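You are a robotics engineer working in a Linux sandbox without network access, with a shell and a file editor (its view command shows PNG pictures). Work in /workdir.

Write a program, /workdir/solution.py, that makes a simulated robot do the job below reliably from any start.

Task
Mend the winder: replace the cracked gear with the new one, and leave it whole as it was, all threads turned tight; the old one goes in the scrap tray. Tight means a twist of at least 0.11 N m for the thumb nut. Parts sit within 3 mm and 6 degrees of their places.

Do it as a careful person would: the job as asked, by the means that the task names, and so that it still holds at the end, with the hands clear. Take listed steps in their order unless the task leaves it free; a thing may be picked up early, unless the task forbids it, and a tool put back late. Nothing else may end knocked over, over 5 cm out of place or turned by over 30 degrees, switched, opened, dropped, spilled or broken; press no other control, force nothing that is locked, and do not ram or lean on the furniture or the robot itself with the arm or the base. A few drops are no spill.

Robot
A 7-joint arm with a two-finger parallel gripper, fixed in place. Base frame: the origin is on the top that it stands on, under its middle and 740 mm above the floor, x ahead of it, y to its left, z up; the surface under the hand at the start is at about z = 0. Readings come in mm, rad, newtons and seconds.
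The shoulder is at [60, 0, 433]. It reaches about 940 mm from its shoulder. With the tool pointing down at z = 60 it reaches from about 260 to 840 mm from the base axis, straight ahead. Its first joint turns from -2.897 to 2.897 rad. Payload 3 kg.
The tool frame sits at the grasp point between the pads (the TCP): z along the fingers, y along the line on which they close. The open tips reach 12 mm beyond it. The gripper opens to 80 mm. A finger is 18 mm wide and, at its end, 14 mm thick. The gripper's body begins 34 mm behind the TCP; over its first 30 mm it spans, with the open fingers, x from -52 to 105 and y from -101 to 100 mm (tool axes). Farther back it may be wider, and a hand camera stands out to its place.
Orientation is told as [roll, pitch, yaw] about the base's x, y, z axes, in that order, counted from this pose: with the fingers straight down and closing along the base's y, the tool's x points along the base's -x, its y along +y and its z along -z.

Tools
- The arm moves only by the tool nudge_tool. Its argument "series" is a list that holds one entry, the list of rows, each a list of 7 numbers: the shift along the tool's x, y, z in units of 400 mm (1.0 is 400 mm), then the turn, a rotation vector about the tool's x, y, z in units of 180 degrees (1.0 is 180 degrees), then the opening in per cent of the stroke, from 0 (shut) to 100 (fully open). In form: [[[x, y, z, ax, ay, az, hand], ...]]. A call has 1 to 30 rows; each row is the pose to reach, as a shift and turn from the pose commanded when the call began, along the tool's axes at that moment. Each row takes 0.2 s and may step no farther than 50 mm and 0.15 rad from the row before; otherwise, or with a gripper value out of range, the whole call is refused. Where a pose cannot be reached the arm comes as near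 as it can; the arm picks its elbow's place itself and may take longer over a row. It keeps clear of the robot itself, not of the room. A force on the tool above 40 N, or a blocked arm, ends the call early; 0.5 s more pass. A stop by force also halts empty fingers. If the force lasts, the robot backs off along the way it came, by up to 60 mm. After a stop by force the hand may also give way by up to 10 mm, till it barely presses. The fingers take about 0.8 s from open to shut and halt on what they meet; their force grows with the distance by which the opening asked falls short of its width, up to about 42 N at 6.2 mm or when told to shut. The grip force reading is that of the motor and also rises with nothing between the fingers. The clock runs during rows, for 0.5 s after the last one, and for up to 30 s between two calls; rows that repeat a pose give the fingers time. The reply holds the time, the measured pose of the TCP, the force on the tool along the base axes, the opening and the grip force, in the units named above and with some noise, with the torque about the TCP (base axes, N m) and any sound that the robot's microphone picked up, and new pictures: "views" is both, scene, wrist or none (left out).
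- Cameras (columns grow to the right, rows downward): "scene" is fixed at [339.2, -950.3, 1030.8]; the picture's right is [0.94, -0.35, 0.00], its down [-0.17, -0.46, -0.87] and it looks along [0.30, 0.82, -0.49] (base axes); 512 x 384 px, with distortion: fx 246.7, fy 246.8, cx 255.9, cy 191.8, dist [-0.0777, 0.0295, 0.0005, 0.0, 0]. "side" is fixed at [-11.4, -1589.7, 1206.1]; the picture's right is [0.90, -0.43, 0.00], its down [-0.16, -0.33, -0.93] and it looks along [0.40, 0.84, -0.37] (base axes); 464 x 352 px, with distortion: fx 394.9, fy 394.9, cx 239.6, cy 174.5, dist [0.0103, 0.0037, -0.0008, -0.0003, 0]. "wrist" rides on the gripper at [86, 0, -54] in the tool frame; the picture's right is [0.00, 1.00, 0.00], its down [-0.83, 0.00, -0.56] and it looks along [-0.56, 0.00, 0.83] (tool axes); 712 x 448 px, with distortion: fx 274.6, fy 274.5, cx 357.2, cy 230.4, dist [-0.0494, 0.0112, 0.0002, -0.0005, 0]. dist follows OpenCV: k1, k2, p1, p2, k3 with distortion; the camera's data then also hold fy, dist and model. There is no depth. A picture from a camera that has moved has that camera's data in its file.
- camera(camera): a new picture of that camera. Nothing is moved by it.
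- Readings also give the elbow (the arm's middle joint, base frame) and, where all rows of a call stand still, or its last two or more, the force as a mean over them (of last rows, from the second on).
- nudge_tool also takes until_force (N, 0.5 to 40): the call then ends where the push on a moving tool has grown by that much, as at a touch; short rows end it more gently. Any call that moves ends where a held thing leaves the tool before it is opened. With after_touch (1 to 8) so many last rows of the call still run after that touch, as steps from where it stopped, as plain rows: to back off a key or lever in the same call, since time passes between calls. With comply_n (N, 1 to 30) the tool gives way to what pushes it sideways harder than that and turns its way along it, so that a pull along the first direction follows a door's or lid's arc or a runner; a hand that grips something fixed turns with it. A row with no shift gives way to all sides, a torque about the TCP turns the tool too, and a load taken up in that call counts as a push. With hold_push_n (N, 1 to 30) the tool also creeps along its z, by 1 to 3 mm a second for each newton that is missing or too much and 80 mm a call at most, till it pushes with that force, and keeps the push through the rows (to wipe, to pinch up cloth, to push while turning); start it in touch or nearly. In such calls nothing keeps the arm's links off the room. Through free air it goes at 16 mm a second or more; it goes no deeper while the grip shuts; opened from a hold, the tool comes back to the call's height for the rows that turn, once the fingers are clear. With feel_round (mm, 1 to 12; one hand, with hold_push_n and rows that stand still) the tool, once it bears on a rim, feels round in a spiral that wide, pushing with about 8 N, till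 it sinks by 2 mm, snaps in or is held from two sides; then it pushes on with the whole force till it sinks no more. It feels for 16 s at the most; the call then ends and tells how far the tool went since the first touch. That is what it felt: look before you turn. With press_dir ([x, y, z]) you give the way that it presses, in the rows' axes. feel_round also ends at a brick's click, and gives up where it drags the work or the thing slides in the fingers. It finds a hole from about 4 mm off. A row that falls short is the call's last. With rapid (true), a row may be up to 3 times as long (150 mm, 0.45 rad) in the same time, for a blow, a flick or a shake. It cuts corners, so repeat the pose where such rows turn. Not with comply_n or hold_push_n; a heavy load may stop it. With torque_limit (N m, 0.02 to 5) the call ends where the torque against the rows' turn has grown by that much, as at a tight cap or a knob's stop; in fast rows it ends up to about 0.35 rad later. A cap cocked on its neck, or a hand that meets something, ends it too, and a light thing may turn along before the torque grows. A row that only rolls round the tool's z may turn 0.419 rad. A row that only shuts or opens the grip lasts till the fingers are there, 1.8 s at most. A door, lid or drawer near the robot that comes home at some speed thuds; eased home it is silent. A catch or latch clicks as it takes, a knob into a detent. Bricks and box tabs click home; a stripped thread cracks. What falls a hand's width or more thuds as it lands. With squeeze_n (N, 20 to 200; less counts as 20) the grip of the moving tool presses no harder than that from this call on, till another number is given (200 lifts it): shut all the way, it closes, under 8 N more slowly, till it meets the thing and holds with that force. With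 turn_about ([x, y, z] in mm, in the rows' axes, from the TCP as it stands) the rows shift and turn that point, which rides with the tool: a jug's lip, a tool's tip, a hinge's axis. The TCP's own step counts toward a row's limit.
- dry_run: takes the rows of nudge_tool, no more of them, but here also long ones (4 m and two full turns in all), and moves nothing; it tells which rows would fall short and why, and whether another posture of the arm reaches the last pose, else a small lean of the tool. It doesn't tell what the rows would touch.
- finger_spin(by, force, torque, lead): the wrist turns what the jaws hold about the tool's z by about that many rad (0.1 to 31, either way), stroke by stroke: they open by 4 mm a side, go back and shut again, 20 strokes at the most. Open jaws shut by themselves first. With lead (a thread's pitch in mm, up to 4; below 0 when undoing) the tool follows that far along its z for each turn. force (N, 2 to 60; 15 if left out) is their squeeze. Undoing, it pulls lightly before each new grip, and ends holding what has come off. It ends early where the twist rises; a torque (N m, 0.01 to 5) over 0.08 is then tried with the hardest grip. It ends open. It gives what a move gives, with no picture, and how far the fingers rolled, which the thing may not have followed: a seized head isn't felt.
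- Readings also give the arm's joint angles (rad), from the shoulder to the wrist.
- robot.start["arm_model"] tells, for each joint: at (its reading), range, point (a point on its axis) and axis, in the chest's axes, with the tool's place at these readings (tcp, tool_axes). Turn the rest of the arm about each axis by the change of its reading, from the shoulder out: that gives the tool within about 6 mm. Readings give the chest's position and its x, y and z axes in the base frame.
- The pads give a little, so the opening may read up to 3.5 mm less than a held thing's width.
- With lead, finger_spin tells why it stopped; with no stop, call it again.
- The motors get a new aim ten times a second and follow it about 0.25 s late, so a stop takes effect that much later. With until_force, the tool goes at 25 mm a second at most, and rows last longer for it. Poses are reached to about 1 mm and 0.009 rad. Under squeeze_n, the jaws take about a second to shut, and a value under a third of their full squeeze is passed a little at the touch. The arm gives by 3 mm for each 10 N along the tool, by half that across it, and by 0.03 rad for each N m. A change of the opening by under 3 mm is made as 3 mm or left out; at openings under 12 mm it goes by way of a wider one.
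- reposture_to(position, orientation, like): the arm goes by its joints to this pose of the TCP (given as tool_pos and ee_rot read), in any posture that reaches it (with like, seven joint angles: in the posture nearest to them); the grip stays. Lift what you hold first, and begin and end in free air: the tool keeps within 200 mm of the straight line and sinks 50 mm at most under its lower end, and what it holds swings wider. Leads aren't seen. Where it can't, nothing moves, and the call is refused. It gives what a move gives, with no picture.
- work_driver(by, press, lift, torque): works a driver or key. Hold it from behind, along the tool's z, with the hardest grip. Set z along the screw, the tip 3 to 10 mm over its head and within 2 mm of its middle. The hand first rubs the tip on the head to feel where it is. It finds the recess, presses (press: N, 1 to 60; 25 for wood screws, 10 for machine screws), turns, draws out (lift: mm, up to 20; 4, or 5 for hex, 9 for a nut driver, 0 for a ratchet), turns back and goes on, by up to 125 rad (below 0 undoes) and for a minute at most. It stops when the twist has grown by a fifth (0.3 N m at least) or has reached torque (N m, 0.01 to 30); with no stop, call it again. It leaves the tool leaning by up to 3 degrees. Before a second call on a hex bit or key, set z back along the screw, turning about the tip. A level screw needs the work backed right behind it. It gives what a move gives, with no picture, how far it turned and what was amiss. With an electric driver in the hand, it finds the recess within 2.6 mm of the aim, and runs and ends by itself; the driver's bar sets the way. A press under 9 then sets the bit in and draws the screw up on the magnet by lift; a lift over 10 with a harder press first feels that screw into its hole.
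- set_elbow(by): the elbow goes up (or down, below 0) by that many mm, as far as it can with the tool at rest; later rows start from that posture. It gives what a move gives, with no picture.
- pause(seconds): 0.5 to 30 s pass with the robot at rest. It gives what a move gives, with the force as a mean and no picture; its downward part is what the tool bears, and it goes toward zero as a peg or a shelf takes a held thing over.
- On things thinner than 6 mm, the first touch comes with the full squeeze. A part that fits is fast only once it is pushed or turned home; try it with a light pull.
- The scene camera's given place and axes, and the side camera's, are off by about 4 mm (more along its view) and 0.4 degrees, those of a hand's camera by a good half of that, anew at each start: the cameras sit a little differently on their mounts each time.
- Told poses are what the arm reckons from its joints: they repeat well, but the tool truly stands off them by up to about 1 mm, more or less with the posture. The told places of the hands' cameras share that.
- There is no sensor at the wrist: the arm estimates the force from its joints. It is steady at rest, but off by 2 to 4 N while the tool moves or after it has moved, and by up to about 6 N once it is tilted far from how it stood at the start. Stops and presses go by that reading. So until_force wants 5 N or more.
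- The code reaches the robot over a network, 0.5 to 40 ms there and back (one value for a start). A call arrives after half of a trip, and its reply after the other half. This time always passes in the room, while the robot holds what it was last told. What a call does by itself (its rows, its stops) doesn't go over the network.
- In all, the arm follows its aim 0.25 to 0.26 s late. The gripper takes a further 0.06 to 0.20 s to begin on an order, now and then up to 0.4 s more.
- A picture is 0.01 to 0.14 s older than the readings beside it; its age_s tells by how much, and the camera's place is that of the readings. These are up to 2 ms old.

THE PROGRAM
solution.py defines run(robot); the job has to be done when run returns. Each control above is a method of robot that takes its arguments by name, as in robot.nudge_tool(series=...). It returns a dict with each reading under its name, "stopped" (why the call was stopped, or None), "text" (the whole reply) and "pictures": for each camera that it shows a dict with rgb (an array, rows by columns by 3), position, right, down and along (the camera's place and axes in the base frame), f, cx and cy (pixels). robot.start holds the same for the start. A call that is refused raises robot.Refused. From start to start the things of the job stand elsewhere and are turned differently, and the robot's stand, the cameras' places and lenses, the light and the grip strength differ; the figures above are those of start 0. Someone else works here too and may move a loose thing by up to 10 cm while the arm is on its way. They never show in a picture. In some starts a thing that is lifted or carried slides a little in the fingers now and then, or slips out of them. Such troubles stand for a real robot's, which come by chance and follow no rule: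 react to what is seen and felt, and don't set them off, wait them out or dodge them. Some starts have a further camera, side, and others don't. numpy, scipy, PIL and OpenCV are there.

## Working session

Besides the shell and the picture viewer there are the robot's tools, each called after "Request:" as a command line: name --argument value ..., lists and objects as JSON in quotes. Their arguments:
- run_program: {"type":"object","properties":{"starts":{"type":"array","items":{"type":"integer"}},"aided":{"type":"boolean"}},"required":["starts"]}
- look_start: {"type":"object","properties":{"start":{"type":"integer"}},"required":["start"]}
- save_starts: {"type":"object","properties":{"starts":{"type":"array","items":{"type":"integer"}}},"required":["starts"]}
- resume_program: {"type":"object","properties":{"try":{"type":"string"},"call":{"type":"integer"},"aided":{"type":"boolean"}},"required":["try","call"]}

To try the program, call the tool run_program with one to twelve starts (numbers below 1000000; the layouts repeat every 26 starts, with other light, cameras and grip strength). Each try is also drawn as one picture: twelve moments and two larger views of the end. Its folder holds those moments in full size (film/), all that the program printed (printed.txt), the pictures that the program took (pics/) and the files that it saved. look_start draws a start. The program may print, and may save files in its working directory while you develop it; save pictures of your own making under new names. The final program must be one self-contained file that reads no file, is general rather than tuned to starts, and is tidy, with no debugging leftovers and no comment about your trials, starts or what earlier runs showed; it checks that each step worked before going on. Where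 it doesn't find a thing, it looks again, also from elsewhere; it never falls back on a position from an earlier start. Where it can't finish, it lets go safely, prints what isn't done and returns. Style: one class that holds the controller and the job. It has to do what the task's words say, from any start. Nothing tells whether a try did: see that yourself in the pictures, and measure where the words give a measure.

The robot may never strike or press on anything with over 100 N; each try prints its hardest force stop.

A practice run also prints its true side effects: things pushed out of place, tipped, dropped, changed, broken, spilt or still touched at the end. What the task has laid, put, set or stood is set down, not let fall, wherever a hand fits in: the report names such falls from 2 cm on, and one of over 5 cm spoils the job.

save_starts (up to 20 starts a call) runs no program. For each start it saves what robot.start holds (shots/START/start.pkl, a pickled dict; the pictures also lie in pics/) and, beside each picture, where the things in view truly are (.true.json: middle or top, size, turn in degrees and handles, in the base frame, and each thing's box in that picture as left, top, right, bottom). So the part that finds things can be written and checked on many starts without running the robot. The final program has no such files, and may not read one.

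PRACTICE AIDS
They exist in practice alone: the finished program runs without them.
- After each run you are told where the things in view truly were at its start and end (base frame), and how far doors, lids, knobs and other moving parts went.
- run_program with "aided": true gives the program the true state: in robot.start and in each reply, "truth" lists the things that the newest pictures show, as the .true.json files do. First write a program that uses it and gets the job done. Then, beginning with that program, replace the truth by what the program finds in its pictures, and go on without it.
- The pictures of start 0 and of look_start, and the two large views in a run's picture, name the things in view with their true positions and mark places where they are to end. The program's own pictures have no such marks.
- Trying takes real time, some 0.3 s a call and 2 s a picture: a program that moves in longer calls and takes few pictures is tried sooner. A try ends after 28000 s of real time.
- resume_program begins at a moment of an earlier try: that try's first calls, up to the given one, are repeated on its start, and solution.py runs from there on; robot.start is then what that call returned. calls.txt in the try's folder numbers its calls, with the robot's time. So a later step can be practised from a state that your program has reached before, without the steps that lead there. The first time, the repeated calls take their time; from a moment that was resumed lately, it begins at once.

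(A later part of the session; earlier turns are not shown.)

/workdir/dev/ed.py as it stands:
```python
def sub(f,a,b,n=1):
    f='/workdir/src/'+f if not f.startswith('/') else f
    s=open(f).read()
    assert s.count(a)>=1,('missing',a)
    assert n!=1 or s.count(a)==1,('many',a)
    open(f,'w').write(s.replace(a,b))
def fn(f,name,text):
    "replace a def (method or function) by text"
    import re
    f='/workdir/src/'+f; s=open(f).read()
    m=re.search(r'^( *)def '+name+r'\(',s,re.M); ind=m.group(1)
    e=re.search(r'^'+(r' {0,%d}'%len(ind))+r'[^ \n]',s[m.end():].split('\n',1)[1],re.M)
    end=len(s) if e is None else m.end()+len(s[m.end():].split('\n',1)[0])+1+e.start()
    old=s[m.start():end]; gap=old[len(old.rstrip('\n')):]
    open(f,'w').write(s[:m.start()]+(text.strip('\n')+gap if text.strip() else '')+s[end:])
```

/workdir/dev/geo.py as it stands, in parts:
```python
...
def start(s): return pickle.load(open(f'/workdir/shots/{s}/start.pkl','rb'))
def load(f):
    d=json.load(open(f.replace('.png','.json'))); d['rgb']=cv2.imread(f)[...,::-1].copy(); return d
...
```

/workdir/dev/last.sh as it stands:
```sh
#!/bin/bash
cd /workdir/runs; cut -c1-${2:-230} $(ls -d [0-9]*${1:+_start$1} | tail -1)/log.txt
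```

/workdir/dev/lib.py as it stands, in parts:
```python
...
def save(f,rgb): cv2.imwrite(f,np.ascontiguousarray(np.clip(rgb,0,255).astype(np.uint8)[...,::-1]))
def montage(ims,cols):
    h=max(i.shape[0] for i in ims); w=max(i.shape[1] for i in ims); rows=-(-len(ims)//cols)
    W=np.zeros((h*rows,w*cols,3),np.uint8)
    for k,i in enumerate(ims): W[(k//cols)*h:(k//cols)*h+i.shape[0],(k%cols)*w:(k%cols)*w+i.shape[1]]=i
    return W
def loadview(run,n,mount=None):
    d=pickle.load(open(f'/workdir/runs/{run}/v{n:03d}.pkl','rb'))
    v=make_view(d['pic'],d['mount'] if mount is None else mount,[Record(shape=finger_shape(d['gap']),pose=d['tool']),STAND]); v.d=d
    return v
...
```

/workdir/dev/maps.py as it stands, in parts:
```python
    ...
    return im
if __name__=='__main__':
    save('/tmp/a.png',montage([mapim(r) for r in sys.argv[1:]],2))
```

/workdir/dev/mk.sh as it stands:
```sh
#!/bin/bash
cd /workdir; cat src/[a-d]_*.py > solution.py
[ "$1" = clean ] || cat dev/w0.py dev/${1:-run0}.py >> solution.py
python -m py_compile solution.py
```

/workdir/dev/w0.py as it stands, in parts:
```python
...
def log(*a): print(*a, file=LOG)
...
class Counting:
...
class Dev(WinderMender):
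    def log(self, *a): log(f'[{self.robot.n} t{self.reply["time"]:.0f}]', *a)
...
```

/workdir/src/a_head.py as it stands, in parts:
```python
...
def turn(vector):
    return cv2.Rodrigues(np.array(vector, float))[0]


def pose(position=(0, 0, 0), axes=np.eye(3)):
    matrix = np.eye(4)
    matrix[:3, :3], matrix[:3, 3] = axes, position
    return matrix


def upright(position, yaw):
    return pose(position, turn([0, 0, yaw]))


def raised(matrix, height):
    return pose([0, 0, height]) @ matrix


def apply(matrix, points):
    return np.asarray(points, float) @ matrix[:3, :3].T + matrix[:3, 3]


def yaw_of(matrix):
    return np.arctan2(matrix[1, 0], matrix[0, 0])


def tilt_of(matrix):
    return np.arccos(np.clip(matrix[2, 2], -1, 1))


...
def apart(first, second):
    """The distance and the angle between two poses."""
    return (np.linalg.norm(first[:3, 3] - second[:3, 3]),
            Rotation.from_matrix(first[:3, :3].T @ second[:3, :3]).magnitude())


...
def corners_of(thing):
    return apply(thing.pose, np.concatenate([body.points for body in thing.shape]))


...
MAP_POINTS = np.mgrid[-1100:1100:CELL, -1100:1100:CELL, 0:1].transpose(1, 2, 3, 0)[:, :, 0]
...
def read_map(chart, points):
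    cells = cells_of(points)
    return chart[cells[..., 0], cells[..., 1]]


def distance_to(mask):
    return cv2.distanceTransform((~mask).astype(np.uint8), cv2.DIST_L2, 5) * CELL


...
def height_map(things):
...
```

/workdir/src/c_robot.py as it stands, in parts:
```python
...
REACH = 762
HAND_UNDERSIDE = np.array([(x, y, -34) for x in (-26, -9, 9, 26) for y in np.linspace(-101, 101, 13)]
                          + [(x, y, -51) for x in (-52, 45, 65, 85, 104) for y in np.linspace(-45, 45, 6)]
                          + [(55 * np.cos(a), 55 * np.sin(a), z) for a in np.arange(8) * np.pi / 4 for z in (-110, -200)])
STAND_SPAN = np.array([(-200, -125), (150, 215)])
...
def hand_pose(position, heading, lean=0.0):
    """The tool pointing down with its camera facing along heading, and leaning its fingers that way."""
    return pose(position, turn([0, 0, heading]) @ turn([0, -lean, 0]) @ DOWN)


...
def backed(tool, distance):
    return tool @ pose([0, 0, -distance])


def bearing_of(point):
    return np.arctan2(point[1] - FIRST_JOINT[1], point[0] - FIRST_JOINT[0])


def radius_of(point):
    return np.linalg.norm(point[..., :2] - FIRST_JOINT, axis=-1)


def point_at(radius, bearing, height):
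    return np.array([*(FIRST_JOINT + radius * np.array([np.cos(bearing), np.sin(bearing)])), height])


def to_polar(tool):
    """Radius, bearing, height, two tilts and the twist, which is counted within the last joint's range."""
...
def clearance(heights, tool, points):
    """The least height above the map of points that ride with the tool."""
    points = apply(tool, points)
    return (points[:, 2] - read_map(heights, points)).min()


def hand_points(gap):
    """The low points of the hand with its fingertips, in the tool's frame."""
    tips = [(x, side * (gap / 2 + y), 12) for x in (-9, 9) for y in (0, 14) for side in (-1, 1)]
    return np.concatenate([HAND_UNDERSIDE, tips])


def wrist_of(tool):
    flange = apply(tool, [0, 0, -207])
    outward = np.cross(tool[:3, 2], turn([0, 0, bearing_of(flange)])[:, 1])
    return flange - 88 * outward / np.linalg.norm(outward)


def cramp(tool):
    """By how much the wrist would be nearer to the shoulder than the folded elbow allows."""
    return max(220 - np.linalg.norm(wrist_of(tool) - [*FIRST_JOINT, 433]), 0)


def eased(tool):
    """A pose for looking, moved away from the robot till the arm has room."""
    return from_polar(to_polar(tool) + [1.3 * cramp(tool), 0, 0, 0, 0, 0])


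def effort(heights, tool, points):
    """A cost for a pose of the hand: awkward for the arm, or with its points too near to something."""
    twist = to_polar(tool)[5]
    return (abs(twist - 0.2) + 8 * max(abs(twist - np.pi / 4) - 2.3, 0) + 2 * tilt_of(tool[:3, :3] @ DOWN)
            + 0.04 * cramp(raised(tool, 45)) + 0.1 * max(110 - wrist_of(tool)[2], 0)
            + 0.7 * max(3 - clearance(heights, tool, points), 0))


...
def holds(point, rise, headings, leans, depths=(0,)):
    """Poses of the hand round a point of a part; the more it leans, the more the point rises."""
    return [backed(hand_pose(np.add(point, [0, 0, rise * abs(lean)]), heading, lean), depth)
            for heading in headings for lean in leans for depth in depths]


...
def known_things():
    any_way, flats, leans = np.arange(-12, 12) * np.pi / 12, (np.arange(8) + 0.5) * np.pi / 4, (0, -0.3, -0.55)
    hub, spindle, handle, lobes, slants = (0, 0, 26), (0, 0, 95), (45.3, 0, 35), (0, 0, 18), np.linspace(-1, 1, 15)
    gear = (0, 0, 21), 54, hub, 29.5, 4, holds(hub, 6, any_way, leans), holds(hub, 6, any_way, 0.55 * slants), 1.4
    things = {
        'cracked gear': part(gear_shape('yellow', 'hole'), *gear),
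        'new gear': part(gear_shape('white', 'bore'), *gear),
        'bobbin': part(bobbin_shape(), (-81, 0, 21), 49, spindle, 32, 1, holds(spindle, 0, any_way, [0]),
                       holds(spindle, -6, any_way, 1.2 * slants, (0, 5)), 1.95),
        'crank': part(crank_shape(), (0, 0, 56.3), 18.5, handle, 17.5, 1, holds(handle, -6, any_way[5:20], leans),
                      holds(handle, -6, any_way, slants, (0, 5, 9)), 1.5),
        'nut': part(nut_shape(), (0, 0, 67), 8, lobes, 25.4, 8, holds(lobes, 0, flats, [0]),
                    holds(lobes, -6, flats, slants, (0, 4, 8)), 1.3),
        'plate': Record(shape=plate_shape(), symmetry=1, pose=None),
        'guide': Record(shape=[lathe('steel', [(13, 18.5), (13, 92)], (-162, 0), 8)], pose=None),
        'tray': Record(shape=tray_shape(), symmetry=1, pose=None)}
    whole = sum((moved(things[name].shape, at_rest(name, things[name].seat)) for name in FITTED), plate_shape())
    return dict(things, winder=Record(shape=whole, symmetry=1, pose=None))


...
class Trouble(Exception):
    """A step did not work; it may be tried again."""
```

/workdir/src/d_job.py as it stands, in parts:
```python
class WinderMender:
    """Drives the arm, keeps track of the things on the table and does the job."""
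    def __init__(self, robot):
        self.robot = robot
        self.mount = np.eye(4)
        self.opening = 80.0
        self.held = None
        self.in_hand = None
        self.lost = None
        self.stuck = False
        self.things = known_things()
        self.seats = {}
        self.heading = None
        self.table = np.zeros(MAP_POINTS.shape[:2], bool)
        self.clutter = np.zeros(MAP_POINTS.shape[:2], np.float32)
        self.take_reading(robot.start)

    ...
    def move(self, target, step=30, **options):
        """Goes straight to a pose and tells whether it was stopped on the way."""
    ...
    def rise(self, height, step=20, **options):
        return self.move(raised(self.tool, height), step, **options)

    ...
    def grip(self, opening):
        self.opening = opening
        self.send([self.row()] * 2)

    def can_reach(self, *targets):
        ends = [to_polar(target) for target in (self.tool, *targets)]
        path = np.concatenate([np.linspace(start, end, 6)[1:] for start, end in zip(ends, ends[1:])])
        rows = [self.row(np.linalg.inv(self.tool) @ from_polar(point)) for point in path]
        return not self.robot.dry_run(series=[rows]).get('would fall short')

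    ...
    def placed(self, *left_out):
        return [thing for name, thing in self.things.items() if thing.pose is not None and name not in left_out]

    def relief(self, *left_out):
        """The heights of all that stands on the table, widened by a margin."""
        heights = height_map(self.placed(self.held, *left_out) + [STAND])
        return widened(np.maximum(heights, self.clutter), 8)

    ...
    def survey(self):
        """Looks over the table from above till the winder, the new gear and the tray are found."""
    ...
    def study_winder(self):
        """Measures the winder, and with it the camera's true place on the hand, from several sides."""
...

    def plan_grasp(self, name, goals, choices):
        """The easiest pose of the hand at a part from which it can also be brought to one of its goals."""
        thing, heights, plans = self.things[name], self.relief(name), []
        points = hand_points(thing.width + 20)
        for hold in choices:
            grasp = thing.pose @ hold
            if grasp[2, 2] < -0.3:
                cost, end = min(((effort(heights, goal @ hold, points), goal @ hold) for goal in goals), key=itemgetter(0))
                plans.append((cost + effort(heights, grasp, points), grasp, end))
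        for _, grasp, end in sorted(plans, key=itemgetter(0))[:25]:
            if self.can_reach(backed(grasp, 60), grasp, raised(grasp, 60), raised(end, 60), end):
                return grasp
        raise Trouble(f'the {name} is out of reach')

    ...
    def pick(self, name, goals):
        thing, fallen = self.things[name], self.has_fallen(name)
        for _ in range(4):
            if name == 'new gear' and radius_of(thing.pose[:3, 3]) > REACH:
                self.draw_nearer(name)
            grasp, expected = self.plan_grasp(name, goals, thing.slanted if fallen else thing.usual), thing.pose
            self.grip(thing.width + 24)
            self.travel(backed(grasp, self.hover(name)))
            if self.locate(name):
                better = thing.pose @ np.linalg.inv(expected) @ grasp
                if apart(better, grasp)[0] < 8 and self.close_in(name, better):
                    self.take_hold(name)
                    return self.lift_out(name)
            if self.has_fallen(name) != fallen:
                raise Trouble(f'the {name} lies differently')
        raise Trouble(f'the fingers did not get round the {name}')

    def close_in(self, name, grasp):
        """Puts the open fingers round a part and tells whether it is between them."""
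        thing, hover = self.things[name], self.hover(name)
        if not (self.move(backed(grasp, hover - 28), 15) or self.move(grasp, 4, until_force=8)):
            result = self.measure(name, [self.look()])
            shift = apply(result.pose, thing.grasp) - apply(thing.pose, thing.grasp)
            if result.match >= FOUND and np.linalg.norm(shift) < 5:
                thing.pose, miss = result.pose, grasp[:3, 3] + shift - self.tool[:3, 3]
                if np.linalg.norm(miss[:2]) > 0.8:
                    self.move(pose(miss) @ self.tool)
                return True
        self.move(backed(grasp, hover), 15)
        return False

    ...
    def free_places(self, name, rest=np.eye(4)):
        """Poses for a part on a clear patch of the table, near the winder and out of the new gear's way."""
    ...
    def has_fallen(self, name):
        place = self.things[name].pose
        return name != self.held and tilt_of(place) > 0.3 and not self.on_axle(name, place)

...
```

```bash
cd /workdir/runs && grep -n -i "crank" 033_start1/log.txt | tail -30 | cut -c1-220; echo; grep -n "STOP" 033_start1/log.txt | tail -5 | cut -c1-400; ls 033_start1 | head -5; ls 033_start1/film
```

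```text
294:[798 t866]   measure crank v798 0.90 (694.9,-82.8,18.1 y14.9 t91.8) moved [-0.21  0.15 -0.28] true [720.0, -100.0, 14.0] y14.0 t92
296:[809 t871]   grasp crank [693.88  -0.15  16.71   0.58   0.17   2.  ] hold (43.3,7.3,33.9 y105.0 t57.3)
298:[814 t875]   measure crank v814 0.90 (695.0,-82.6,18.2 y14.7 t91.8) moved [0.13 0.18 0.08] true [720.0, -100.0, 14.0] y14.0 t92
300:[825 t880]   grasp crank [693.94  -0.15  16.82   0.59   0.16   2.  ] hold (43.3,7.3,33.9 y105.0 t57.3)
302:[830 t884]   measure crank v830 0.89 (695.1,-82.6,18.2 y14.6 t91.7) moved [0.01 0.08 0.03] true [720.0, -100.0, 14.0] y14.0 t92
304:[841 t889]   grasp crank [693.92  -0.15  16.97   0.58   0.16   2.  ] hold (43.3,7.3,33.9 y105.0 t57.3)
306:[846 t893]   measure crank v846 0.91 (694.9,-82.7,18.0 y14.7 t91.7) moved [-0.14 -0.18 -0.21] true [720.0, -100.0, 14.0] y14.0 t92
308:[857 t898]   grasp crank [693.84  -0.15  16.68   0.58   0.16   2.  ] hold (43.3,7.3,33.9 y105.0 t57.3)
310:[862 t902]   measure crank v862 0.90 (695.1,-83.0,18.1 y14.7 t91.7) moved [ 0.23 -0.21  0.15] true [720.0, -100.0, 14.0] y14.0 t92
312:[873 t907]   grasp crank [694.09  -0.15  16.86   0.58   0.16   2.  ] hold (43.3,7.3,33.9 y105.0 t57.3)
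314:[878 t912]   measure crank v878 0.90 (695.2,-82.7,18.3 y14.8 t91.8) moved [0.07 0.25 0.16] true [720.0, -100.0, 14.0] y14.0 t92
316:[889 t916]   grasp crank [694.14  -0.15  16.9    0.58   0.17   2.  ] hold (43.3,7.3,33.9 y105.0 t57.3)
318:[894 t920]   measure crank v894 0.90 (695.3,-83.1,18.1 y14.5 t91.6) moved [ 0.1  -0.38 -0.2 ] true [720.0, -100.0, 14.0] y14.0 t92
320:[906 t924]   grasp crank [694.22  -0.15  16.93   0.58   0.16   2.  ] hold (43.3,7.3,33.9 y105.0 t57.3)
322:[911 t929]   measure crank v911 0.91 (695.0,-82.7,18.1 y14.7 t91.8) moved [-0.32  0.37  0.02] true [720.0, -100.0, 14.0] y14.0 t92
324:[922 t934]   grasp crank [693.9   -0.15  16.77   0.58   0.16   2.  ] hold (43.3,7.3,33.9 y105.0 t57.3)
326:[927 t938]   measure crank v927 0.89 (695.0,-82.8,18.0 y14.7 t91.8) moved [ 0.04 -0.09 -0.13] true [720.0, -100.0, 14.0] y14.0 t92
328:[938 t943]   grasp crank [693.95  -0.15  16.66   0.58   0.16   2.  ] hold (43.3,7.3,33.9 y105.0 t57.3)
330:[943 t947]   measure crank v943 0.90 (695.2,-82.8,17.9 y14.7 t91.7) moved [ 0.18 -0.01 -0.07] true [720.0, -100.0, 14.0] y14.0 t92
332:[954 t952]   grasp crank [694.13  -0.15  16.63   0.59   0.16   2.  ] hold (43.3,7.3,33.9 y105.0 t57.3)
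334:[959 t956]   measure crank v959 0.90 (695.3,-83.0,18.1 y14.7 t91.8) moved [ 0.1  -0.18  0.17] true [720.0, -100.0, 14.0] y14.0 t92
336:[970 t961]   grasp crank [694.25  -0.15  16.75   0.59   0.16   2.  ] hold (43.3,7.3,33.9 y105.0 t57.3)
338:[975 t965]   measure crank v975 0.91 (695.0,-82.9,17.9 y14.7 t91.7) moved [-0.28  0.13 -0.22] true [720.0, -100.0, 14.0] y14.0 t92
340:[986 t970]   grasp crank [693.97  -0.15  16.56   0.58   0.16   2.  ] hold (43.3,7.3,33.9 y105.0 t57.3)
342:[991 t974]   measure crank v991 0.89 (695.3,-82.9,18.1 y14.5 t91.5) moved [ 0.26 -0.06  0.21] true [720.0, -100.0, 14.0] y14.0 t92
344:[1003 t978]   grasp crank [694.19  -0.15  16.91   0.58   0.16   2.  ] hold (43.3,7.3,33.9 y105.0 t57.3)
346:[1008 t983]   measure crank v1008 0.89 (695.3,-82.7,18.1 y14.5 t91.6) moved [0.02 0.23 0.06] true [720.0, -100.0, 14.0] y14.0 t92
348:[1020 t988]   grasp crank [694.18  -0.15  16.91   0.58   0.16   2.  ] hold (43.3,7.3,33.9 y105.0 t57.3)
350:[1025 t992]   measure crank v1025 0.90 (695.2,-82.6,18.1 y14.6 t91.7) moved [-0.07  0.11 -0.03] true [720.0, -100.0, 14.0] y14.0 t92
352:[1028 t997] LEFT ['fit the crank', 'screw the nut on', 'check the winder']

335:   [961] nudge_tool {'until_force': 8} STOP tool_pos: [748.0, -116.8, 36.1] | force: [-1.0, -1.7, 0.6] | stopped in row 8: the force on the tool changed by as much as was asked; the commanded pose now lies on the row's line, as far along as the tool got
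339:   [977] nudge_tool {'until_force': 8} STOP tool_pos: [747.3, -117.0, 35.9] | force: [-1.1, -0.5, 1.2] | stopped in row 7: the force on the tool changed by as much as was asked; the commanded pose now lies on the row's line, as far along as the tool got
343:   [993] nudge_tool {'until_force': 8} STOP tool_pos: [748.5, -117.3, 35.9] | force: [-1.6, -1.7, 0.0] | stopped in row 8: the force on the tool changed by as much as was asked; the commanded pose now lies on the row's line, as far along as the tool got
347:   [1010] nudge_tool {'until_force': 8} STOP tool_pos: [748.6, -117.8, 36.1] | force: [-1.2, -1.5, -0.3] | stopped in row 8: the force on the tool changed by as much as was asked; the commanded pose now lies on the row's line, as far along as the tool got
351:   [1027] nudge_tool {'until_force': 8} STOP tool_pos: [748.0, -117.5, 35.8] | force: [-1.9, -1.6, 0.4] | stopped in row 8: the force on the tool changed by as much as was asked; the commanded pose now lies on the row's line, as far along as the tool got
calls.txt
film
film.png
log.txt
pics
00_0s.png
01_40s.png
02_78s.png
03_115s.png
04_165s.png
05_227s.png
06_352s.png
07_484s.png
08_637s.png
09_746s.png
10_871s.png
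11_997s.png
```

```bash
cd /workdir && cat > /tmp/t.py <<'E'
import sys; sys.path.insert(0,'dev')
from lib import *
v=loadview('033_start1',1025)
P=v.d['poses']
for n,p in P.items():
    if p is not None: print(n,p[:3,3],np.degrees(yaw_of(p)),np.degrees(tilt_of(p)))
print(v.d['tool'])
a=cv2.imread('runs/033_start1/film/10_871s.png')[...,::-1]; print(a.shape)
save('/tmp/a.png',montage([v.d['pic']['rgb'],a],2))
E
python /tmp/t.py; sed -n '1020,1030p' runs/033_start1/calls.txt | cut -c1-250
```

```text
cracked gear [ 139.58 -241.25    4.21] -44.80063117734252 0.0932941248204113
new gear [ 615.52 -159.63   21.33] 90.19376132437407 0.10272499472545311
bobbin [ 534.11 -160.37   20.87] 9.291660253499433 0.14221324511307262
crank [695.31 -82.7   18.12] 14.514103941722285 91.63428028196438
nut [ 539.47 -291.92    0.3 ] 1.0173897895442248 0.007885648540927619
plate [ 615.  -159.7    0. ] 0.26710935234770994 0.002141012208989132
guide [ 615.  -159.7    0. ] 0.26710935234770994 0.002141012208989132
tray [ 139.46 -240.23    0.48] 0.10069309083745683 0.01678162918819413
[[   0.25   -0.97   -0.07  751.2 ]
 [  -0.79   -0.24    0.56 -144.7 ]
 [  -0.56   -0.09   -0.82   75.3 ]
 [   0.      0.      0.      1.  ]]
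(400, 640, 3)
1020 988.3 s dry_run
1021 989.2 s nudge_tool
1022 990.0 s nudge_tool
1023 990.8 s set_elbow
1024 991.5 s nudge_tool
1025 992.2 s nudge_tool
1026 993.2 s nudge_tool
1027 995.3 s nudge_tool
1028 996.6 s nudge_tool
```

View /tmp/a.png

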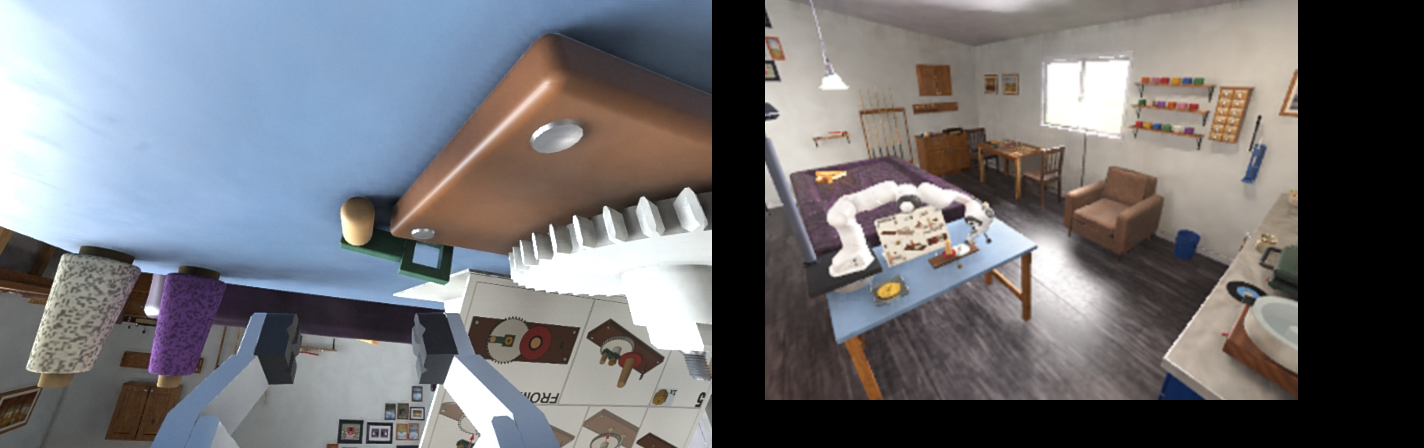

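```bash
cd /workdir && cat > dev/x1.py <<'E'
def run(robot):
    m = Dev(Counting(robot, 0))
    m.survey(); m.study_winder()
    room = m.room(); pts = MAP_POINTS.reshape(-1, 3)
    score = np.minimum(read_map(room, pts), read_map(distance_to(m.clutter > 20), pts)) - np.maximum(np.abs(radius_of(pts) - 480) - 80, 0)
    spot = pts[score.argmax()]; log('spot', spot, score.max())
    b = bearing_of(spot)
    m.grip(45)
    for heading, lean, side in [(b, -0.5, 0), (b, -0.7, 0), (b, -0.85, 0), (b, -1.0, 0), (b, -1.15, 0), (b, 0.45, 0), (b, 0.6, 0), (b, 0.8, 0), (b, 1.0, 0), (b, 0, 0.45), (b, 0, 0.65), (b, 0.6, 0.3), (b, 0.6, -0.3), (b, -0.8, 0.3), (b, -0.8, -0.3)]:
        t = hand_pose(spot + [0, 0, 100], heading, lean) @ pose(axes=turn([side, 0, 0]))
        pts_ = hand_points(45); low = (apply(t, pts_)[:, 2]).min()
        m.move(raised(t, 40 - low), 20)
        m.move(raised(t, -low - 25), 3, until_force=6)
        log('touch', lean, side, 'z %.1f' % m.tool[2, 3], 'model z %.1f' % (100 - low), 'axes z', m.tool[2, :3], 'F', m.reply['force'], 'T', m.reply['ft_torque'], np.array(m.reply['joint angles']))
        m.rise(120 - m.tool[2, 3])
E
dev/mk.sh x1
```

```text
(no output)
```

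Request:
run_program --starts '[0]'

```text
start 0: the program crashed; ended at 97 s after 55 calls; force stops 0; side effects: none; picture: runs/034_start0/film.png
truly, at the start (base frame, mm): new gear middle [681.0, 446.0, 22.0], turned -62.0 degrees; bobbin middle [491.0, 194.0, 77.0], turned 45.0 degrees; crank middle [563.0, 266.0, 78.0], turned 45.0 degrees; thumb nut middle [548.0, 251.0, 76.0], turned 45.0 degrees; cracked gear middle [548.0, 251.0, 43.0], turned 45.0 degrees; scrap tray top [269.0, -141.0, 4.0], turned 45.0 degrees; leaflet middle [312.0, 340.0, 133.0], turned 34.0 degrees
truly, at the end (base frame, mm): new gear middle [681.0, 446.0, 22.0], turned -62.0 degrees; bobbin middle [491.0, 194.0, 77.0], turned 45.0 degrees; crank middle [563.0, 266.0, 78.0], turned 45.0 degrees; thumb nut middle [548.0, 251.0, 76.0], turned 45.0 degrees; cracked gear middle [548.0, 251.0, 43.0], turned 45.0 degrees; scrap tray top [269.0, -141.0, 4.0], turned 45.0 degrees; scrap tray middle [269.0, -141.0, 11.0], turned 45.0 degrees; leaflet middle [312.0, 340.0, 133.0], turned 34.0 degrees
Traceback (most recent call last):
  File "solution.py", line 1585, in run
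    m.move(raised(t, -low - 25), 3, until_force=6)
    ~~~~~~^^^^^^^^^^^^^^^^^^^^^^^^^^^^^^^^^^^^^^^^
  File "solution.py", line 752, in move
    return self.follow([pose(self.tool[:3, 3] + share * (target[:3, 3] - self.tool[:3, 3]),
           ~~~~~~~~~~~^^^^^^^^^^^^^^^^^^^^^^^^^^^^^^^^^^^^^^^^^^^^^^^^^^^^^^^^^^^^^^^^^^^^^
  File "solution.py", line 743, in follow
    if self.send([self.row(back @ target) for target in poses[first:first + 20]], **options):
       ~~~~~~~~~^^^^^^^^^^^^^^^^^^^^^^^^^^^^^^^^^^^^^^^^^^^^^^^^^^^^^^^^^^^^^^^^^^^^^^^^^^^^
  File "solution.py", line 737, in send
    self.take_reading(self.robot.nudge_tool(series=[rows], **options))
                      ~~~~~~~~~~~~~~~~~~~~~^^^^^^^^^^^^^^^^^^^^^^^^^^
  File "solution.py", line 1493, in call
    r = getattr(s.r, name)(**kw)
Refused: row 1 steps farther than a row can; nothing moved
```

```bash
cd /workdir && dev/last.sh 0 330 | tail -12
```

```text
   [39] nudge_tool {'until_force': 6} STOP tool_pos: [460.3, -36.4, 14.9] | force: [-1.7, -0.4, 2.6] | stopped in row 15: the force on the tool changed by as much as was asked; the commanded pose now lies on the row's line, as far along as the tool got
touch -0.85 0 z 14.9 model z 14.7 axes z [ 0.75  0.   -0.66] F [-1.7, -0.4, 2.6] T [0.0, -0.26, 0.21] [ 0.03  0.93 -0.11  1.9   0.11  1.17 -0.08]
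   [42] nudge_tool {'until_force': 6} STOP tool_pos: [461.1, -36.1, 19.5] | force: [-2.4, 0.0, 2.7] | stopped in row 14: the force on the tool changed by as much as was asked; the commanded pose now lies on the row's line, as far along as the tool got
touch -1.0 0 z 19.5 model z 16.2 axes z [ 0.84  0.   -0.54] F [-2.4, 0.0, 2.7] T [-0.04, -0.29, 0.12] [ 0.02  1.01 -0.11  1.76  0.09  1.38 -0.07]
   [45] nudge_tool {'until_force': 6} STOP tool_pos: [460.6, -35.7, 29.1] | force: [-3.4, -0.7, 2.7] | stopped in row 15: the force on the tool changed by as much as was asked; the commanded pose now lies on the row's line, as far along as the tool got
touch -1.15 0 z 29.1 model z 26.6 axes z [ 0.91  0.   -0.41] F [-3.4, -0.7, 2.7] T [0.01, -0.31, 0.1] [ 0.    1.09 -0.1   1.62  0.08  1.59 -0.06]
   [48] nudge_tool {'until_force': 6} STOP tool_pos: [460.7, -35.6, 14.7] | force: [1.1, 0.7, -1.1] | stopped in row 16: the force on the tool changed by as much as was asked; the commanded pose now lies on the row's line, as far along as the tool got
touch 0.45 0 z 14.7 model z 14.7 axes z [-0.44  0.   -0.9 ] F [1.1, 0.7, -1.1] T [-0.02, 0.06, 0.0] [ 1.1   1.11 -0.75  2.42  2.62  0.65 -1.76]
   [51] nudge_tool {'until_force': 6} STOP tool_pos: [459.5, -35.6, 14.3] | force: [0.2, -0.1, -1.0] | stopped in row 16: the force on the tool changed by as much as was asked; the commanded pose now lies on the row's line, as far along as the tool got
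touch 0.6 0 z 14.3 model z 16.6 axes z [-0.56  0.   -0.83] F [0.2, -0.1, -1.0] T [0.16, 0.06, 0.05] [ 1.39  1.37 -0.81  2.48  2.85  0.81 -1.58]
   [53] nudge_tool {}  tool_pos: [460.4, -35.6, 97.1] | force: [1.9, 0.9, -2.1] | out of reach, approached as far as the arm can: row 2 (row 2: joint 5 at its end (1 is at the shoulder); short by 5.0 mm and 0.017 rad)
   [54] nudge_tool {'until_force': 6}  tool_pos: [461.1, -35.8, 95.1] | force: [1.6, 0.7, -1.8] | out of reach, approached as far as the arm can: row 2 (row 2: joint 5 at its end (1 is at the shoulder); short by 4.0 mm and 0.0 rad)
```

```bash
cd /workdir && python - <<'E'
import pickle
d=pickle.load(open('shots/0/start.pkl','rb'))
import pprint; pprint.pprint(d['arm_model'],width=170)
E
grep -h "touch" runs/034_start0/log.txt | cut -c1-200 | head -3; grep -c "" runs/033_start11/log.txt; grep -n "grasp bobbin\|travel" runs/033_start11/log.txt | tail -14 | cut -c1-200
```

```text
{'at': [0.52168, -0.0918, 0.04765, 2.42636, 0.00559, 0.80634, 0.56235],
 'axis': [[0.0, 0.0, 1.0],
          [-0.4984, 0.867, 0.0],
          [-0.0795, -0.0457, 0.9958],
          [-0.5389, 0.8423, -0.0044],
          [0.61, 0.3867, -0.6917],
          [-0.5357, 0.8444, -0.0004],
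          [0.0008, 0.0001, -1.0]],
 'point': [[60.0, 0.0, 0.0], [60.0, 0.0, 0.0], [34.9, -14.4, 314.7], [104.1, 29.9, 322.3], [386.2, 209.3, 116.2], [386.2, 209.3, 116.2], [460.6, 256.5, 9.3]],
 'range': [[-2.86234, 2.86234], [-1.72788, 1.72788], [-2.86234, 2.86234], [0.10472, 3.03687], [-2.86234, 2.86234], [-0.57596, 3.12414], [-3.64774, 2.07694]],
 'slides': [False, False, False, False, False, False, False],
 'tcp': [460.7, 256.5, -90.7],
 'tool_axes': [[-1.0, -0.003, -0.0008], [-0.003, 1.0, 0.0], [0.0008, 0.0001, -1.0]]}
touch -0.5 0 z 15.5 model z 14.8 axes z [ 0.48 -0.   -0.88] F [-1.5, 0.3, 0.8] T [-0.03, -0.16, 0.14] [ 0.06  0.77 -0.12  2.21  0.16  0.67 -0.11]
touch -0.7 0 z 15.5 model z 15.0 axes z [ 0.64  0.   -0.76] F [-0.1, 0.1, 0.8] T [0.0, 0.02, 0.09] [ 0.04  0.85 -0.12  2.04  0.13  0.96 -0.09]
touch -0.85 0 z 14.9 model z 14.7 axes z [ 0.75  0.   -0.66] F [-1.7, -0.4, 2.6] T [0.0, -0.26, 0.21] [ 0.03  0.93 -0.11  1.9   0.11  1.17 -0.08]
266
238:[552 t775]   grasp bobbin [390.    -0.11  24.09   0.67  -0.7    1.55] hold (4.0,2.3,89.6 y30.0 t68.8)
239:[556 t778]   travel [328.13  -0.31  88.87   0.8   -0.55   1.75] q [ 1.04 -1.25 -2.31  2.84  0.08 -0.14 -3.  ]
242:[561 t785]   grasp bobbin [390.19  -0.11  24.29   0.67  -0.69   1.55] hold (4.0,2.3,89.6 y30.0 t68.8)
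243:[565 t789]   travel [328.9   -0.31  89.61   0.79  -0.55   1.75] q [ 1.05 -1.24 -2.31  2.85  0.04 -0.15 -2.96]
246:[570 t796]   grasp bobbin [390.3   -0.11  24.16   0.67  -0.7    1.55] hold (4.0,2.3,89.6 y30.0 t68.8)
247:[574 t799]   travel [328.97  -0.31  89.44   0.79  -0.55   1.75] q [ 1.05 -1.24 -2.33  2.85 -0.01 -0.15 -2.93]
250:[579 t807]   grasp bobbin [390.34  -0.1   24.33   0.67  -0.7    1.55] hold (4.0,2.3,89.6 y30.0 t68.8)
251:[583 t810]   travel [328.86  -0.3   89.53   0.79  -0.55   1.75] q [ 1.05 -1.24 -2.34  2.85 -0.06 -0.15 -2.89]
254:[588 t817]   grasp bobbin [390.22  -0.11  24.28   0.67  -0.7    1.55] hold (4.0,2.3,89.6 y30.0 t68.8)
255:[592 t821]   travel [328.26  -0.31  89.13   0.79  -0.56   1.75] q [ 1.05 -1.25 -2.36  2.84 -0.1  -0.14 -2.86]
258:[597 t828]   grasp bobbin [390.03  -0.1   23.98   0.67  -0.7    1.55] hold (4.0,2.3,89.6 y30.0 t68.8)
259:[601 t832]   travel [328.21  -0.31  88.89   0.8   -0.55   1.75] q [ 1.05 -1.24 -2.36  2.84 -0.14 -0.15 -2.83]
262:[606 t839]   grasp bobbin [389.94  -0.11  24.05   0.67  -0.7    1.55] hold (4.0,2.3,89.6 y30.0 t68.8)
263:[610 t842]   travel [328.38  -0.31  89.17   0.79  -0.55   1.75] q [ 1.05 -1.24 -2.37  2.85 -0.18 -0.14 -2.8 ]
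```

```bash
cd /workdir && cat > /tmp/e.py <<'E'
import sys; sys.path.insert(0,'dev')
from ed import *
sub('c_robot.py','''HAND_UNDERSIDE = np.array([(x, y, -34) for x in (-26, -9, 9, 26) for y in np.linspace(-101, 101, 13)]
                          + [(x, y, -51) for x in (-52, 45, 65, 85, 104) for y in np.linspace(-45, 45, 6)]
                          + [(55 * np.cos(a), 55 * np.sin(a), z) for a in np.arange(8) * np.pi / 4 for z in (-110, -200)])''',
'''SHOULDER_HEIGHT, UPPER_ARM, FOREARM = 433, 326.6, 392.8
HAND_UNDERSIDE = np.array(
    [(x, y, -34) for x in (-26, -9, 9, 26) for y in np.linspace(-101, 101, 13)]
    + [(x, y, -51) for x in (-55, 45, 65, 85, 104) for y in np.linspace(-45, 45, 6)]
    + [(55 * np.cos(a), 55 * np.sin(a), z) for a in np.arange(8) * np.pi / 4 for z in (-110, -200)])''')
fn('c_robot.py','cramp','''
def cramp(tool):
    """By how much the wrist would be nearer to the shoulder than the folded elbow allows."""
    return max(220 - np.linalg.norm(wrist_of(tool) - point_at(0, 0, SHOULDER_HEIGHT)), 0)


def strain(tool):
    """A cost for a wrist that is too low, too far out, or bent outward or aside by more than it easily goes."""
    wrist = wrist_of(tool)
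    out, up = radius_of(wrist), wrist[2] - SHOULDER_HEIGHT
    span = np.hypot(out, up)
    corner = np.arccos(min((span ** 2 + FOREARM ** 2 - UPPER_ARM ** 2) / (2 * FOREARM * span), 1))
    ahead, aside, upward = turn([0, 0, -bearing_of(wrist)]) @ tool[:3, 2]
    bend = np.pi - np.arctan2(ahead, -upward) - np.arctan2(out, up) - corner - 0.21
    return 0.1 * max(110 - wrist[2], 0) + 0.1 * max(span - 705, 0) + 15 * max(abs(aside) - 0.4 - bend, 0)
''')
sub('c_robot.py','''            + 0.04 * cramp(raised(tool, 45)) + 0.1 * max(110 - wrist_of(tool)[2], 0)
            + 0.7 * max(3 - clearance(heights, tool, points), 0))''','''            + 0.04 * cramp(raised(tool, 45)) + strain(tool) + 0.7 * max(3 - clearance(heights, tool, points), 0))''')
sub('c_robot.py','holds(spindle, -6, any_way, 1.2 * slants, (0, 5)), 1.95)','holds(spindle, -6, any_way, slants, (0, 5)), 1.3)')
sub('c_robot.py','(0, 5, 9)), 1.5)','(0, 5, 9)), 1.3)')
sub('c_robot.py','(0, 4, 8)), 1.3)','(0, 4, 8)), 1.1)')
fn('d_job.py','plan_grasp','''
    def grasps(self, name, goals):
        """Poses of the hand at a part and at one of its goals, each pair with its cost, the easiest first."""
        thing, heights, plans = self.things[name], self.relief(name), []
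        points = hand_points(thing.width + 20)
        for hold in thing.slanted if self.has_fallen(name) else thing.usual:
            grasp = thing.pose @ hold
            if grasp[2, 2] < -0.5:
                cost, end = min(((effort(heights, goal @ hold, points), goal @ hold) for goal in goals),
                                key=itemgetter(0))
                cost += sum(3 for distance, angle in (apart(grasp, other) for other in self.blocked)
                            if distance < 15 and angle < 0.4)
                plans.append((cost + effort(heights, grasp, points), grasp, end))
        return sorted(plans, key=itemgetter(0))

    def plan_grasp(self, name, goals):
        """The easiest pose of the hand at a part from which it can also be brought to one of its goals."""
        for _, grasp, end in self.grasps(name, goals)[:25]:
            if self.can_reach(backed(grasp, 60), grasp, raised(grasp, 60), raised(end, 60), end):
                return grasp
        raise Trouble(f'the {name} is out of reach')
''')
sub('d_job.py','self.plan_grasp(name, goals, thing.slanted if fallen else thing.usual), thing.pose','self.plan_grasp(name, goals), thing.pose')
sub('d_job.py','''        if not (self.move(backed(grasp, hover - 28), 15) or self.move(grasp, 4, until_force=8)):
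            result''','''        if self.move(backed(grasp, hover - 28), 15) or self.move(grasp, 4, until_force=8):
            self.blocked.append(grasp)
        else:
            result''')
sub('d_job.py','''        self.stuck = False
        self.things''','''        self.stuck = False
        self.blocked = []
        self.things''')
E
python /tmp/e.py; cat > /tmp/t.py <<'E'
import sys; sys.path.insert(0,'dev')
from lib import *
class R: pass
def load(f):
    d=pickle.load(open('runs/'+f,'rb')); r=R(); r.start=dict(tool_pos=[400,0,300],ee_rot=[0,0,0],finger_gap=80)
    m=WinderMender(r); m.__dict__.update(d['state'])
    for k,p in d['poses'].items(): m.things[k].pose=p
    return m
rng=np.random.default_rng(0)
def lay(m,name,tilt,axis_yaw):
    th=m.things[name]; rest=pose(axes=turn(tilt*np.array([np.cos(axis_yaw),np.sin(axis_yaw),0])))
    c=corners_of(Record(shape=th.shape,pose=rest)); foot=np.append((c.min(0)+c.max(0))[:2]/2,c[:,2].min())
    room=m.room(name); ax=m.seats['new gear'][:3,3]
    while 1:
        s=ax+np.append(rng.uniform(-200,200,2),0); s[2]=0
        P=upright(s,rng.uniform(0,6.28))@pose(-foot)@rest
        if read_map(room,corners_of(Record(shape=th.shape,pose=P))).min()>1: th.pose=P; return
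if __name__=='__main__':
  for f in ['032_start11/state6.pkl','032_start7/state6.pkl']:
    for name,tilt,ay in [('crank',1.6,0),('bobbin',1.9,0),('nut',1.57,np.pi/8)]:
      for k in range(3):
        m=load(f); lay(m,name,tilt,ay); th=m.things[name]; t=time.time()
        hinge=np.cross(th.pose[2,:3],[0,0,1]); hinge/=np.linalg.norm(hinge); out=[]
        for tn in (th.most_turn,0):
            goals=m.free_places(name,pose(axes=turn(hinge*(tilt-tn))))
            c,g,e=m.grasps(name,goals)[0]; pts=hand_points(th.width+20); H=m.relief(name)
            out.append(f'{c:.1f} {to_polar(g)[[0,3,4,5]]} cl{clearance(H,g,pts):.0f} s{strain(g):.1f} -> {to_polar(e)[[0,3,4,5]]} cl{clearance(H,e,pts):.0f} s{strain(e):.1f}')
        print(name,' | '.join(out).replace('  ',' ').replace('  ',' '),round(time.time()-t))
E
python /tmp/t.py
```

```text
crank 4.2 [322.18 0.58 0.14 1.81] cl5 s0.0 -> [307.23 -0.14 0.69 0.2 ] cl24 s0.0 | 4.1 [322.18 0.58 0.14 -1.33] cl7 s0.0 -> [312.55 -0.02 0.6 0.03] cl7 s0.0 1
crank 15.2 [383.49 0.09 -0.59 0.16] cl5 s12.5 -> [307.23 -0.14 0.69 0.2 ] cl24 s0.0 | 16.5 [383.49 0.09 -0.59 0.16] cl5 s12.5 -> [329.24 0.59 0.09 1.72] cl5 s0.0 1
crank 57.7 [439.04 -0.51 -0.32 2.13] cl-59 s8.1 -> [277.67 0.69 0.09 1.7 ] cl11 s0.0 | 56.1 [439.04 -0.51 -0.32 2.13] cl-59 s8.1 -> [312.55 -0.02 0.6 0.03] cl7 s0.0 1
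bobbin 35.4 [266.18 1.03 -0.09 -2.24] cl-29 s0.0 -> [324.59 -0.54 0. -1. ] cl65 s0.2 | 54.6 [266.18 1.03 -0.09 -2.24] cl-29 s0.0 -> [338.29 -0.59 0.84 0.03] cl-25 s0.0 0
bobbin 24.9 [370.3 1.03 -0.08 -1.06] cl-25 s0.0 -> [320.87 0.53 0.12 1.22] cl65 s0.0 | 44.4 [370.3 1.03 -0.08 -1.06] cl-25 s0.0 -> [338.73 0.4 0.95 0.18] cl-25 s0.0 0
bobbin 44.7 [396.28 0.1 -0.93 2.94] cl-18 s22.6 -> [281.68 0.42 0.13 2.23] cl66 s0.0 | 45.1 [392.42 -0.15 -0.89 2.97] cl-21 s21.9 -> [338.68 -0.09 0.89 0.11] cl10 s0.0 0
nut 45.7 [278.59 -0.33 -0.46 2.51] cl-29 s17.2 -> [304.25 0.46 0.26 2.09] cl7 s0.0 | 44.0 [278.59 -0.33 -0.46 2.51] cl-29 s17.2 -> [309.35 -0.07 0.57 0.12] cl5 s0.0 0
nut 42.0 [506.  0.7 0.62 1.22] cl-43 s0.0 -> [307.31 0.15 0.7 0.29] cl-5 s0.0 | 47.4 [501.27 0.57 -0.07 1.46] cl-57 s0.0 -> [305.78 0.49 0.29 2.1 ] cl5 s0.0 0
nut 41.6 [485.44 0.89 0.29 0.81] cl-43 s0.0 -> [307.31 0.15 0.7 0.29] cl-5 s0.0 | 57.4 [481.31 0.49 -0.28 1.05] cl-64 s5.6 -> [305.78 0.49 0.29 2.1 ] cl5 s0.0 0
crank 48.1 [434.36 0.4 0.51 -1.11] cl-58 s0.0 -> [489.25 0.7 0.11 1.84] cl6 s0.0 | 47.4 [432.67 0.52 0.31 -1.04] cl-59 s0.0 -> [523.91 -0.01 0.6 0.02] cl7 s0.0 1
crank 26.9 [680.53 -0.06 0.65 0.53] cl-21 s5.5 -> [491.11 0.71 0.  1.46] cl6 s0.0 | 26.8 [679.67 -0.26 0.54 0.46] cl-27 s3.3 -> [523.91 -0.01 0.6 0.02] cl7 s0.0 1
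crank 21.8 [817.83 0.2 0.57 -0.33] cl3 s17.2 -> [487.94 0.7 0.05 1.64] cl8 s0.0 | 20.4 [817.83 0.2 0.57 -0.33] cl3 s17.2 -> [521.65 -0.01 0.6 0.02] cl3 s0.0 1
bobbin 8.6 [779.18 -0.85 -0.38 2.3 ] cl-0 s0.8 -> [446.12 0.43 -0.09 1. ] cl70 s0.0 | 11.0 [779.18 -0.85 -0.38 2.3 ] cl-0 s0.8 -> [464.42 0.19 0.91 0.1 ] cl-0 s0.0 0
bobbin 14.6 [826.67 0.78 -0.51 -1.84] cl-0 s4.3 -> [446.12 0.43 -0.09 1. ] cl70 s0.0 | 14.7 [827.7 0.86 -0.27 -1.87] cl10 s6.0 -> [464.39 -0.06 0.9 0.07] cl4 s0.0 0
bobbin 32.4 [855.98 0.01 0.9 -0.01] cl7 s28.2 -> [427.11 0.4 0.  1.58] cl71 s0.0 | 32.4 [859.9 0.01 0.9 -0.01] cl10 s28.5 -> [464.39 -0.06 0.9 0.07] cl4 s0.0 0
nut 63.1 [737.86 0.28 -0.5 0.5 ] cl-83 s0.0 -> [431.44 -0.04 0.53 0.07] cl7 s0.0 | 64.9 [737.86 0.28 -0.5 0.5 ] cl-83 s0.0 -> [431.06 0.51 0.26 2.05] cl5 s0.0 0
nut 18.7 [793.75 -0.1 0.56 0.18] cl5 s14.6 -> [429.68 0.47 0.24 2.04] cl7 s0.0 | 17.0 [793.75 -0.1 0.56 0.18] cl5 s14.6 -> [434.93 -0.04 0.57 0.07] cl5 s0.0 0
nut 61.0 [653.65 -0.08 0.56 0.14] cl-77 s1.1 -> [429.68 0.47 0.24 2.04] cl7 s0.0 | 59.3 [653.65 -0.08 0.56 0.14] cl-77 s1.1 -> [434.93 -0.04 0.57 0.07] cl5 s0.0 0
```

```bash
cd /workdir && cat > /tmp/e.py <<'E'
import sys; sys.path.insert(0,'dev')
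from ed import *
sub('c_robot.py','np.linspace(-1, 1, 15)','np.linspace(-3, 3, 41)')
sub('c_robot.py','holds(hub, 6, any_way, 0.55 * slants)','holds(hub, 6, any_way, slants[16:25])')
sub('c_robot.py','holds(lobes, -6, flats','holds(lobes, -5.5, flats')
fn('d_job.py','grasps','''
    def grasps(self, name, goals):
        """Poses of the hand at a part and at one of its goals, each pair with its cost, the easiest first."""
        thing, heights, plans = self.things[name], self.relief(name), []
        points, others, whole = hand_points(thing.width + 20), height_map(self.placed(name)), height_map([thing])
        choices = thing.usual
        if self.has_fallen(name):
            choices = [hold for hold in thing.slanted if abs(thing.pose[2] @ hold[:, 1]) < 0.25]
        for hold in choices:
            grasp = thing.pose @ hold
            if grasp[2, 2] < -0.5:
                cost, end = min(((effort(heights, goal @ hold, points), goal @ hold) for goal in goals),
                                key=itemgetter(0))
                cost -= min(clearance(others, grasp, points), clearance(whole, grasp, HAND_UNDERSIDE), 0)
                cost += sum(3 for distance, angle in (apart(grasp, other) for other in self.blocked)
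                            if distance < 15 and angle < 0.4)
                plans.append((cost + effort(heights, grasp, points), grasp, end))
        return sorted(plans, key=itemgetter(0))
''')
E
python /tmp/e.py; sed -i 's/.min()>1: th/.min()>4: th/' /tmp/t.py; python /tmp/t.py
```

```text
crank 4.2 [320.81 0.24 0.06 1.8 ] cl5 s0.0 -> [306.41 -0.21 1.03 0.2 ] cl10 s0.0 | 1.8 [320.05 -0.05 -0.01 1.79] cl11 s0.0 -> [304.3 -0.01 0.05 0.2 ] cl11 s0.0 1
crank 4.9 [390.59 0.02 -0.1 0.15] cl11 s0.0 -> [310.64 -0.24 1.18 0.2 ] cl-0 s0.0 | 0.2 [392.81 -0.01 0.05 0.15] cl11 s0.0 -> [304.3 -0.01 0.05 0.2 ] cl11 s0.0 1
crank 26.2 [445.39 0.17 0.11 -0.98] cl-2 s0.0 -> [311.74 -0.29 1.47 0.2 ] cl-23 s0.0 | 2.5 [442.93 -0.08 -0.05 2.15] cl11 s0.0 -> [305.37 -0.  0.1 0.03] cl11 s0.0 1
bobbin 32.0 [269.1 0.35 0.07 1. ] cl-27 s1.7 -> [282.03 0.18 1.06 0. ] cl55 s0.0 | 31.6 [269.1 0.35 0.07 1. ] cl-27 s1.7 -> [297.24 0.28 0.22 1.45] cl4 s0.0 1
bobbin 39.2 [368.45 0.33 -0.14 1.94] cl-32 s4.2 -> [281.71 -0.44 0.98 0.25] cl55 s0.0 | 36.1 [366.68 -0.1 -0.29 -1.27] cl2 s5.7 -> [311.43 0.28 0.14 1.11] cl5 s0.0 1
bobbin 7.2 [400.26 -0.02 -0.1 -0.17] cl15 s0.0 -> [282.83 -0.15 1.19 0.13] cl51 s0.0 | 6.6 [400.26 -0.02 -0.1 -0.17] cl15 s0.0 -> [307.28 0.1 0.02 1.78] cl15 s0.0 1
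nut 48.4 [277.21 -0.4 -0.54 2.51] cl-29 s19.6 -> [303.66 0.37 0.21 2.09] cl8 s0.0 | 46.0 [285.12 0.05 0.07 -0.61] cl-25 s0.0 -> [303.94 -0.01 0.08 0.12] cl9 s0.0 1
nut 50.0 [502.25 -0.08 0.01 1.44] cl-44 s0.0 -> [310.57 -0.14 1.17 0.12] cl-16 s0.0 | 34.3 [502.25 -0.08 0.01 1.44] cl-44 s0.0 -> [303.94 -0.01 0.08 0.12] cl9 s0.0 1
nut 64.6 [483.3 0.19 -0.11 1.04] cl-35 s0.0 -> [308.61 -0.1 0.87 0.12] cl4 s0.0 | 64.7 [484.32 0.06 -0.04 1.04] cl-35 s0.0 -> [301.93 0.01 -0.07 0.12] cl9 s1.3 1
crank 44.5 [427.96 -0.04 -0.02 2.09] cl-18 s0.0 -> [500.79 0.84 1.06 -0.67] cl-12 s0.0 | 30.5 [427.96 -0.04 -0.02 2.09] cl-18 s0.0 -> [513.3 -0.01 0.05 0.12] cl11 s0.0 1
crank 14.7 [813.18 0.03 0.09 2.81] cl11 s6.5 -> [535.18 -0.93 0.76 0.88] cl-0 s0.0 | 3.0 [808.17 -0.12 -0.33 -0.34] cl5 s0.0 -> [489.15 0.33 -0.12 1.23] cl5 s0.0 1
crank 3.7 [779.33 -0.18 -0.17 -0.83] cl5 s0.0 -> [515.43 -0.13 1.04 0.12] cl10 s0.0 | 2.0 [780.17 -0.07 -0.07 -0.82] cl11 s0.5 -> [511.07 0.01 -0.1 0.12] cl11 s0.0 1
bobbin 11.1 [828.4 0.15 -0.32 1.21] cl4 s1.6 -> [407.24 -0.39 1.  0.2 ] cl37 s0.0 | 11.1 [828.4 0.15 -0.32 1.21] cl4 s1.6 -> [416.88 -0.33 0.15 -1.22] cl4 s0.0 1
bobbin 17.9 [851.94 0.  0.1 -0.01] cl15 s10.3 -> [427.24 1.2 0.03 1.6 ] cl5 s0.0 | 14.4 [851.94 0.  0.1 -0.01] cl15 s10.3 -> [456.45 -0.01 0.1 0.07] cl15 s0.0 1
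bobbin 7.5 [693.18 -0.03 -0.09 -0.34] cl15 s0.0 -> [408.3 -0.09 1.2 0.08] cl51 s0.0 | 5.3 [693.18 -0.03 -0.09 -0.34] cl15 s0.0 -> [400.01 0.01 -0.1 0.08] cl15 s0.0 1
nut 14.5 [789.82 -0.04 0.22 3.33] cl8 s6.7 -> [433.92 0.27 0.84 -0.32] cl4 s0.0 | 1.4 [785.85 0.01 -0.08 0.19] cl9 s0.9 -> [426.92 0.01 -0.08 0.07] cl9 s0.0 1
nut 69.7 [641.77 0.05 -0.38 3.29] cl-22 s0.0 -> [437.05 0.46 1.41 -0.31] cl-39 s0.0 | 37.9 [641.77 0.05 -0.38 3.29] cl-22 s0.0 -> [433.49 -0.03 0.38 0.07] cl7 s0.0 1
nut 6.5 [694.21 -0.22 -0.47 2.7 ] cl4 s0.0 -> [429.79 0.52 0.26 2.04] cl7 s0.0 | 1.1 [701.37 0.03 0.07 -0.44] cl9 s0.0 -> [429.53 -0.01 0.08 0.07] cl9 s0.0 1
```

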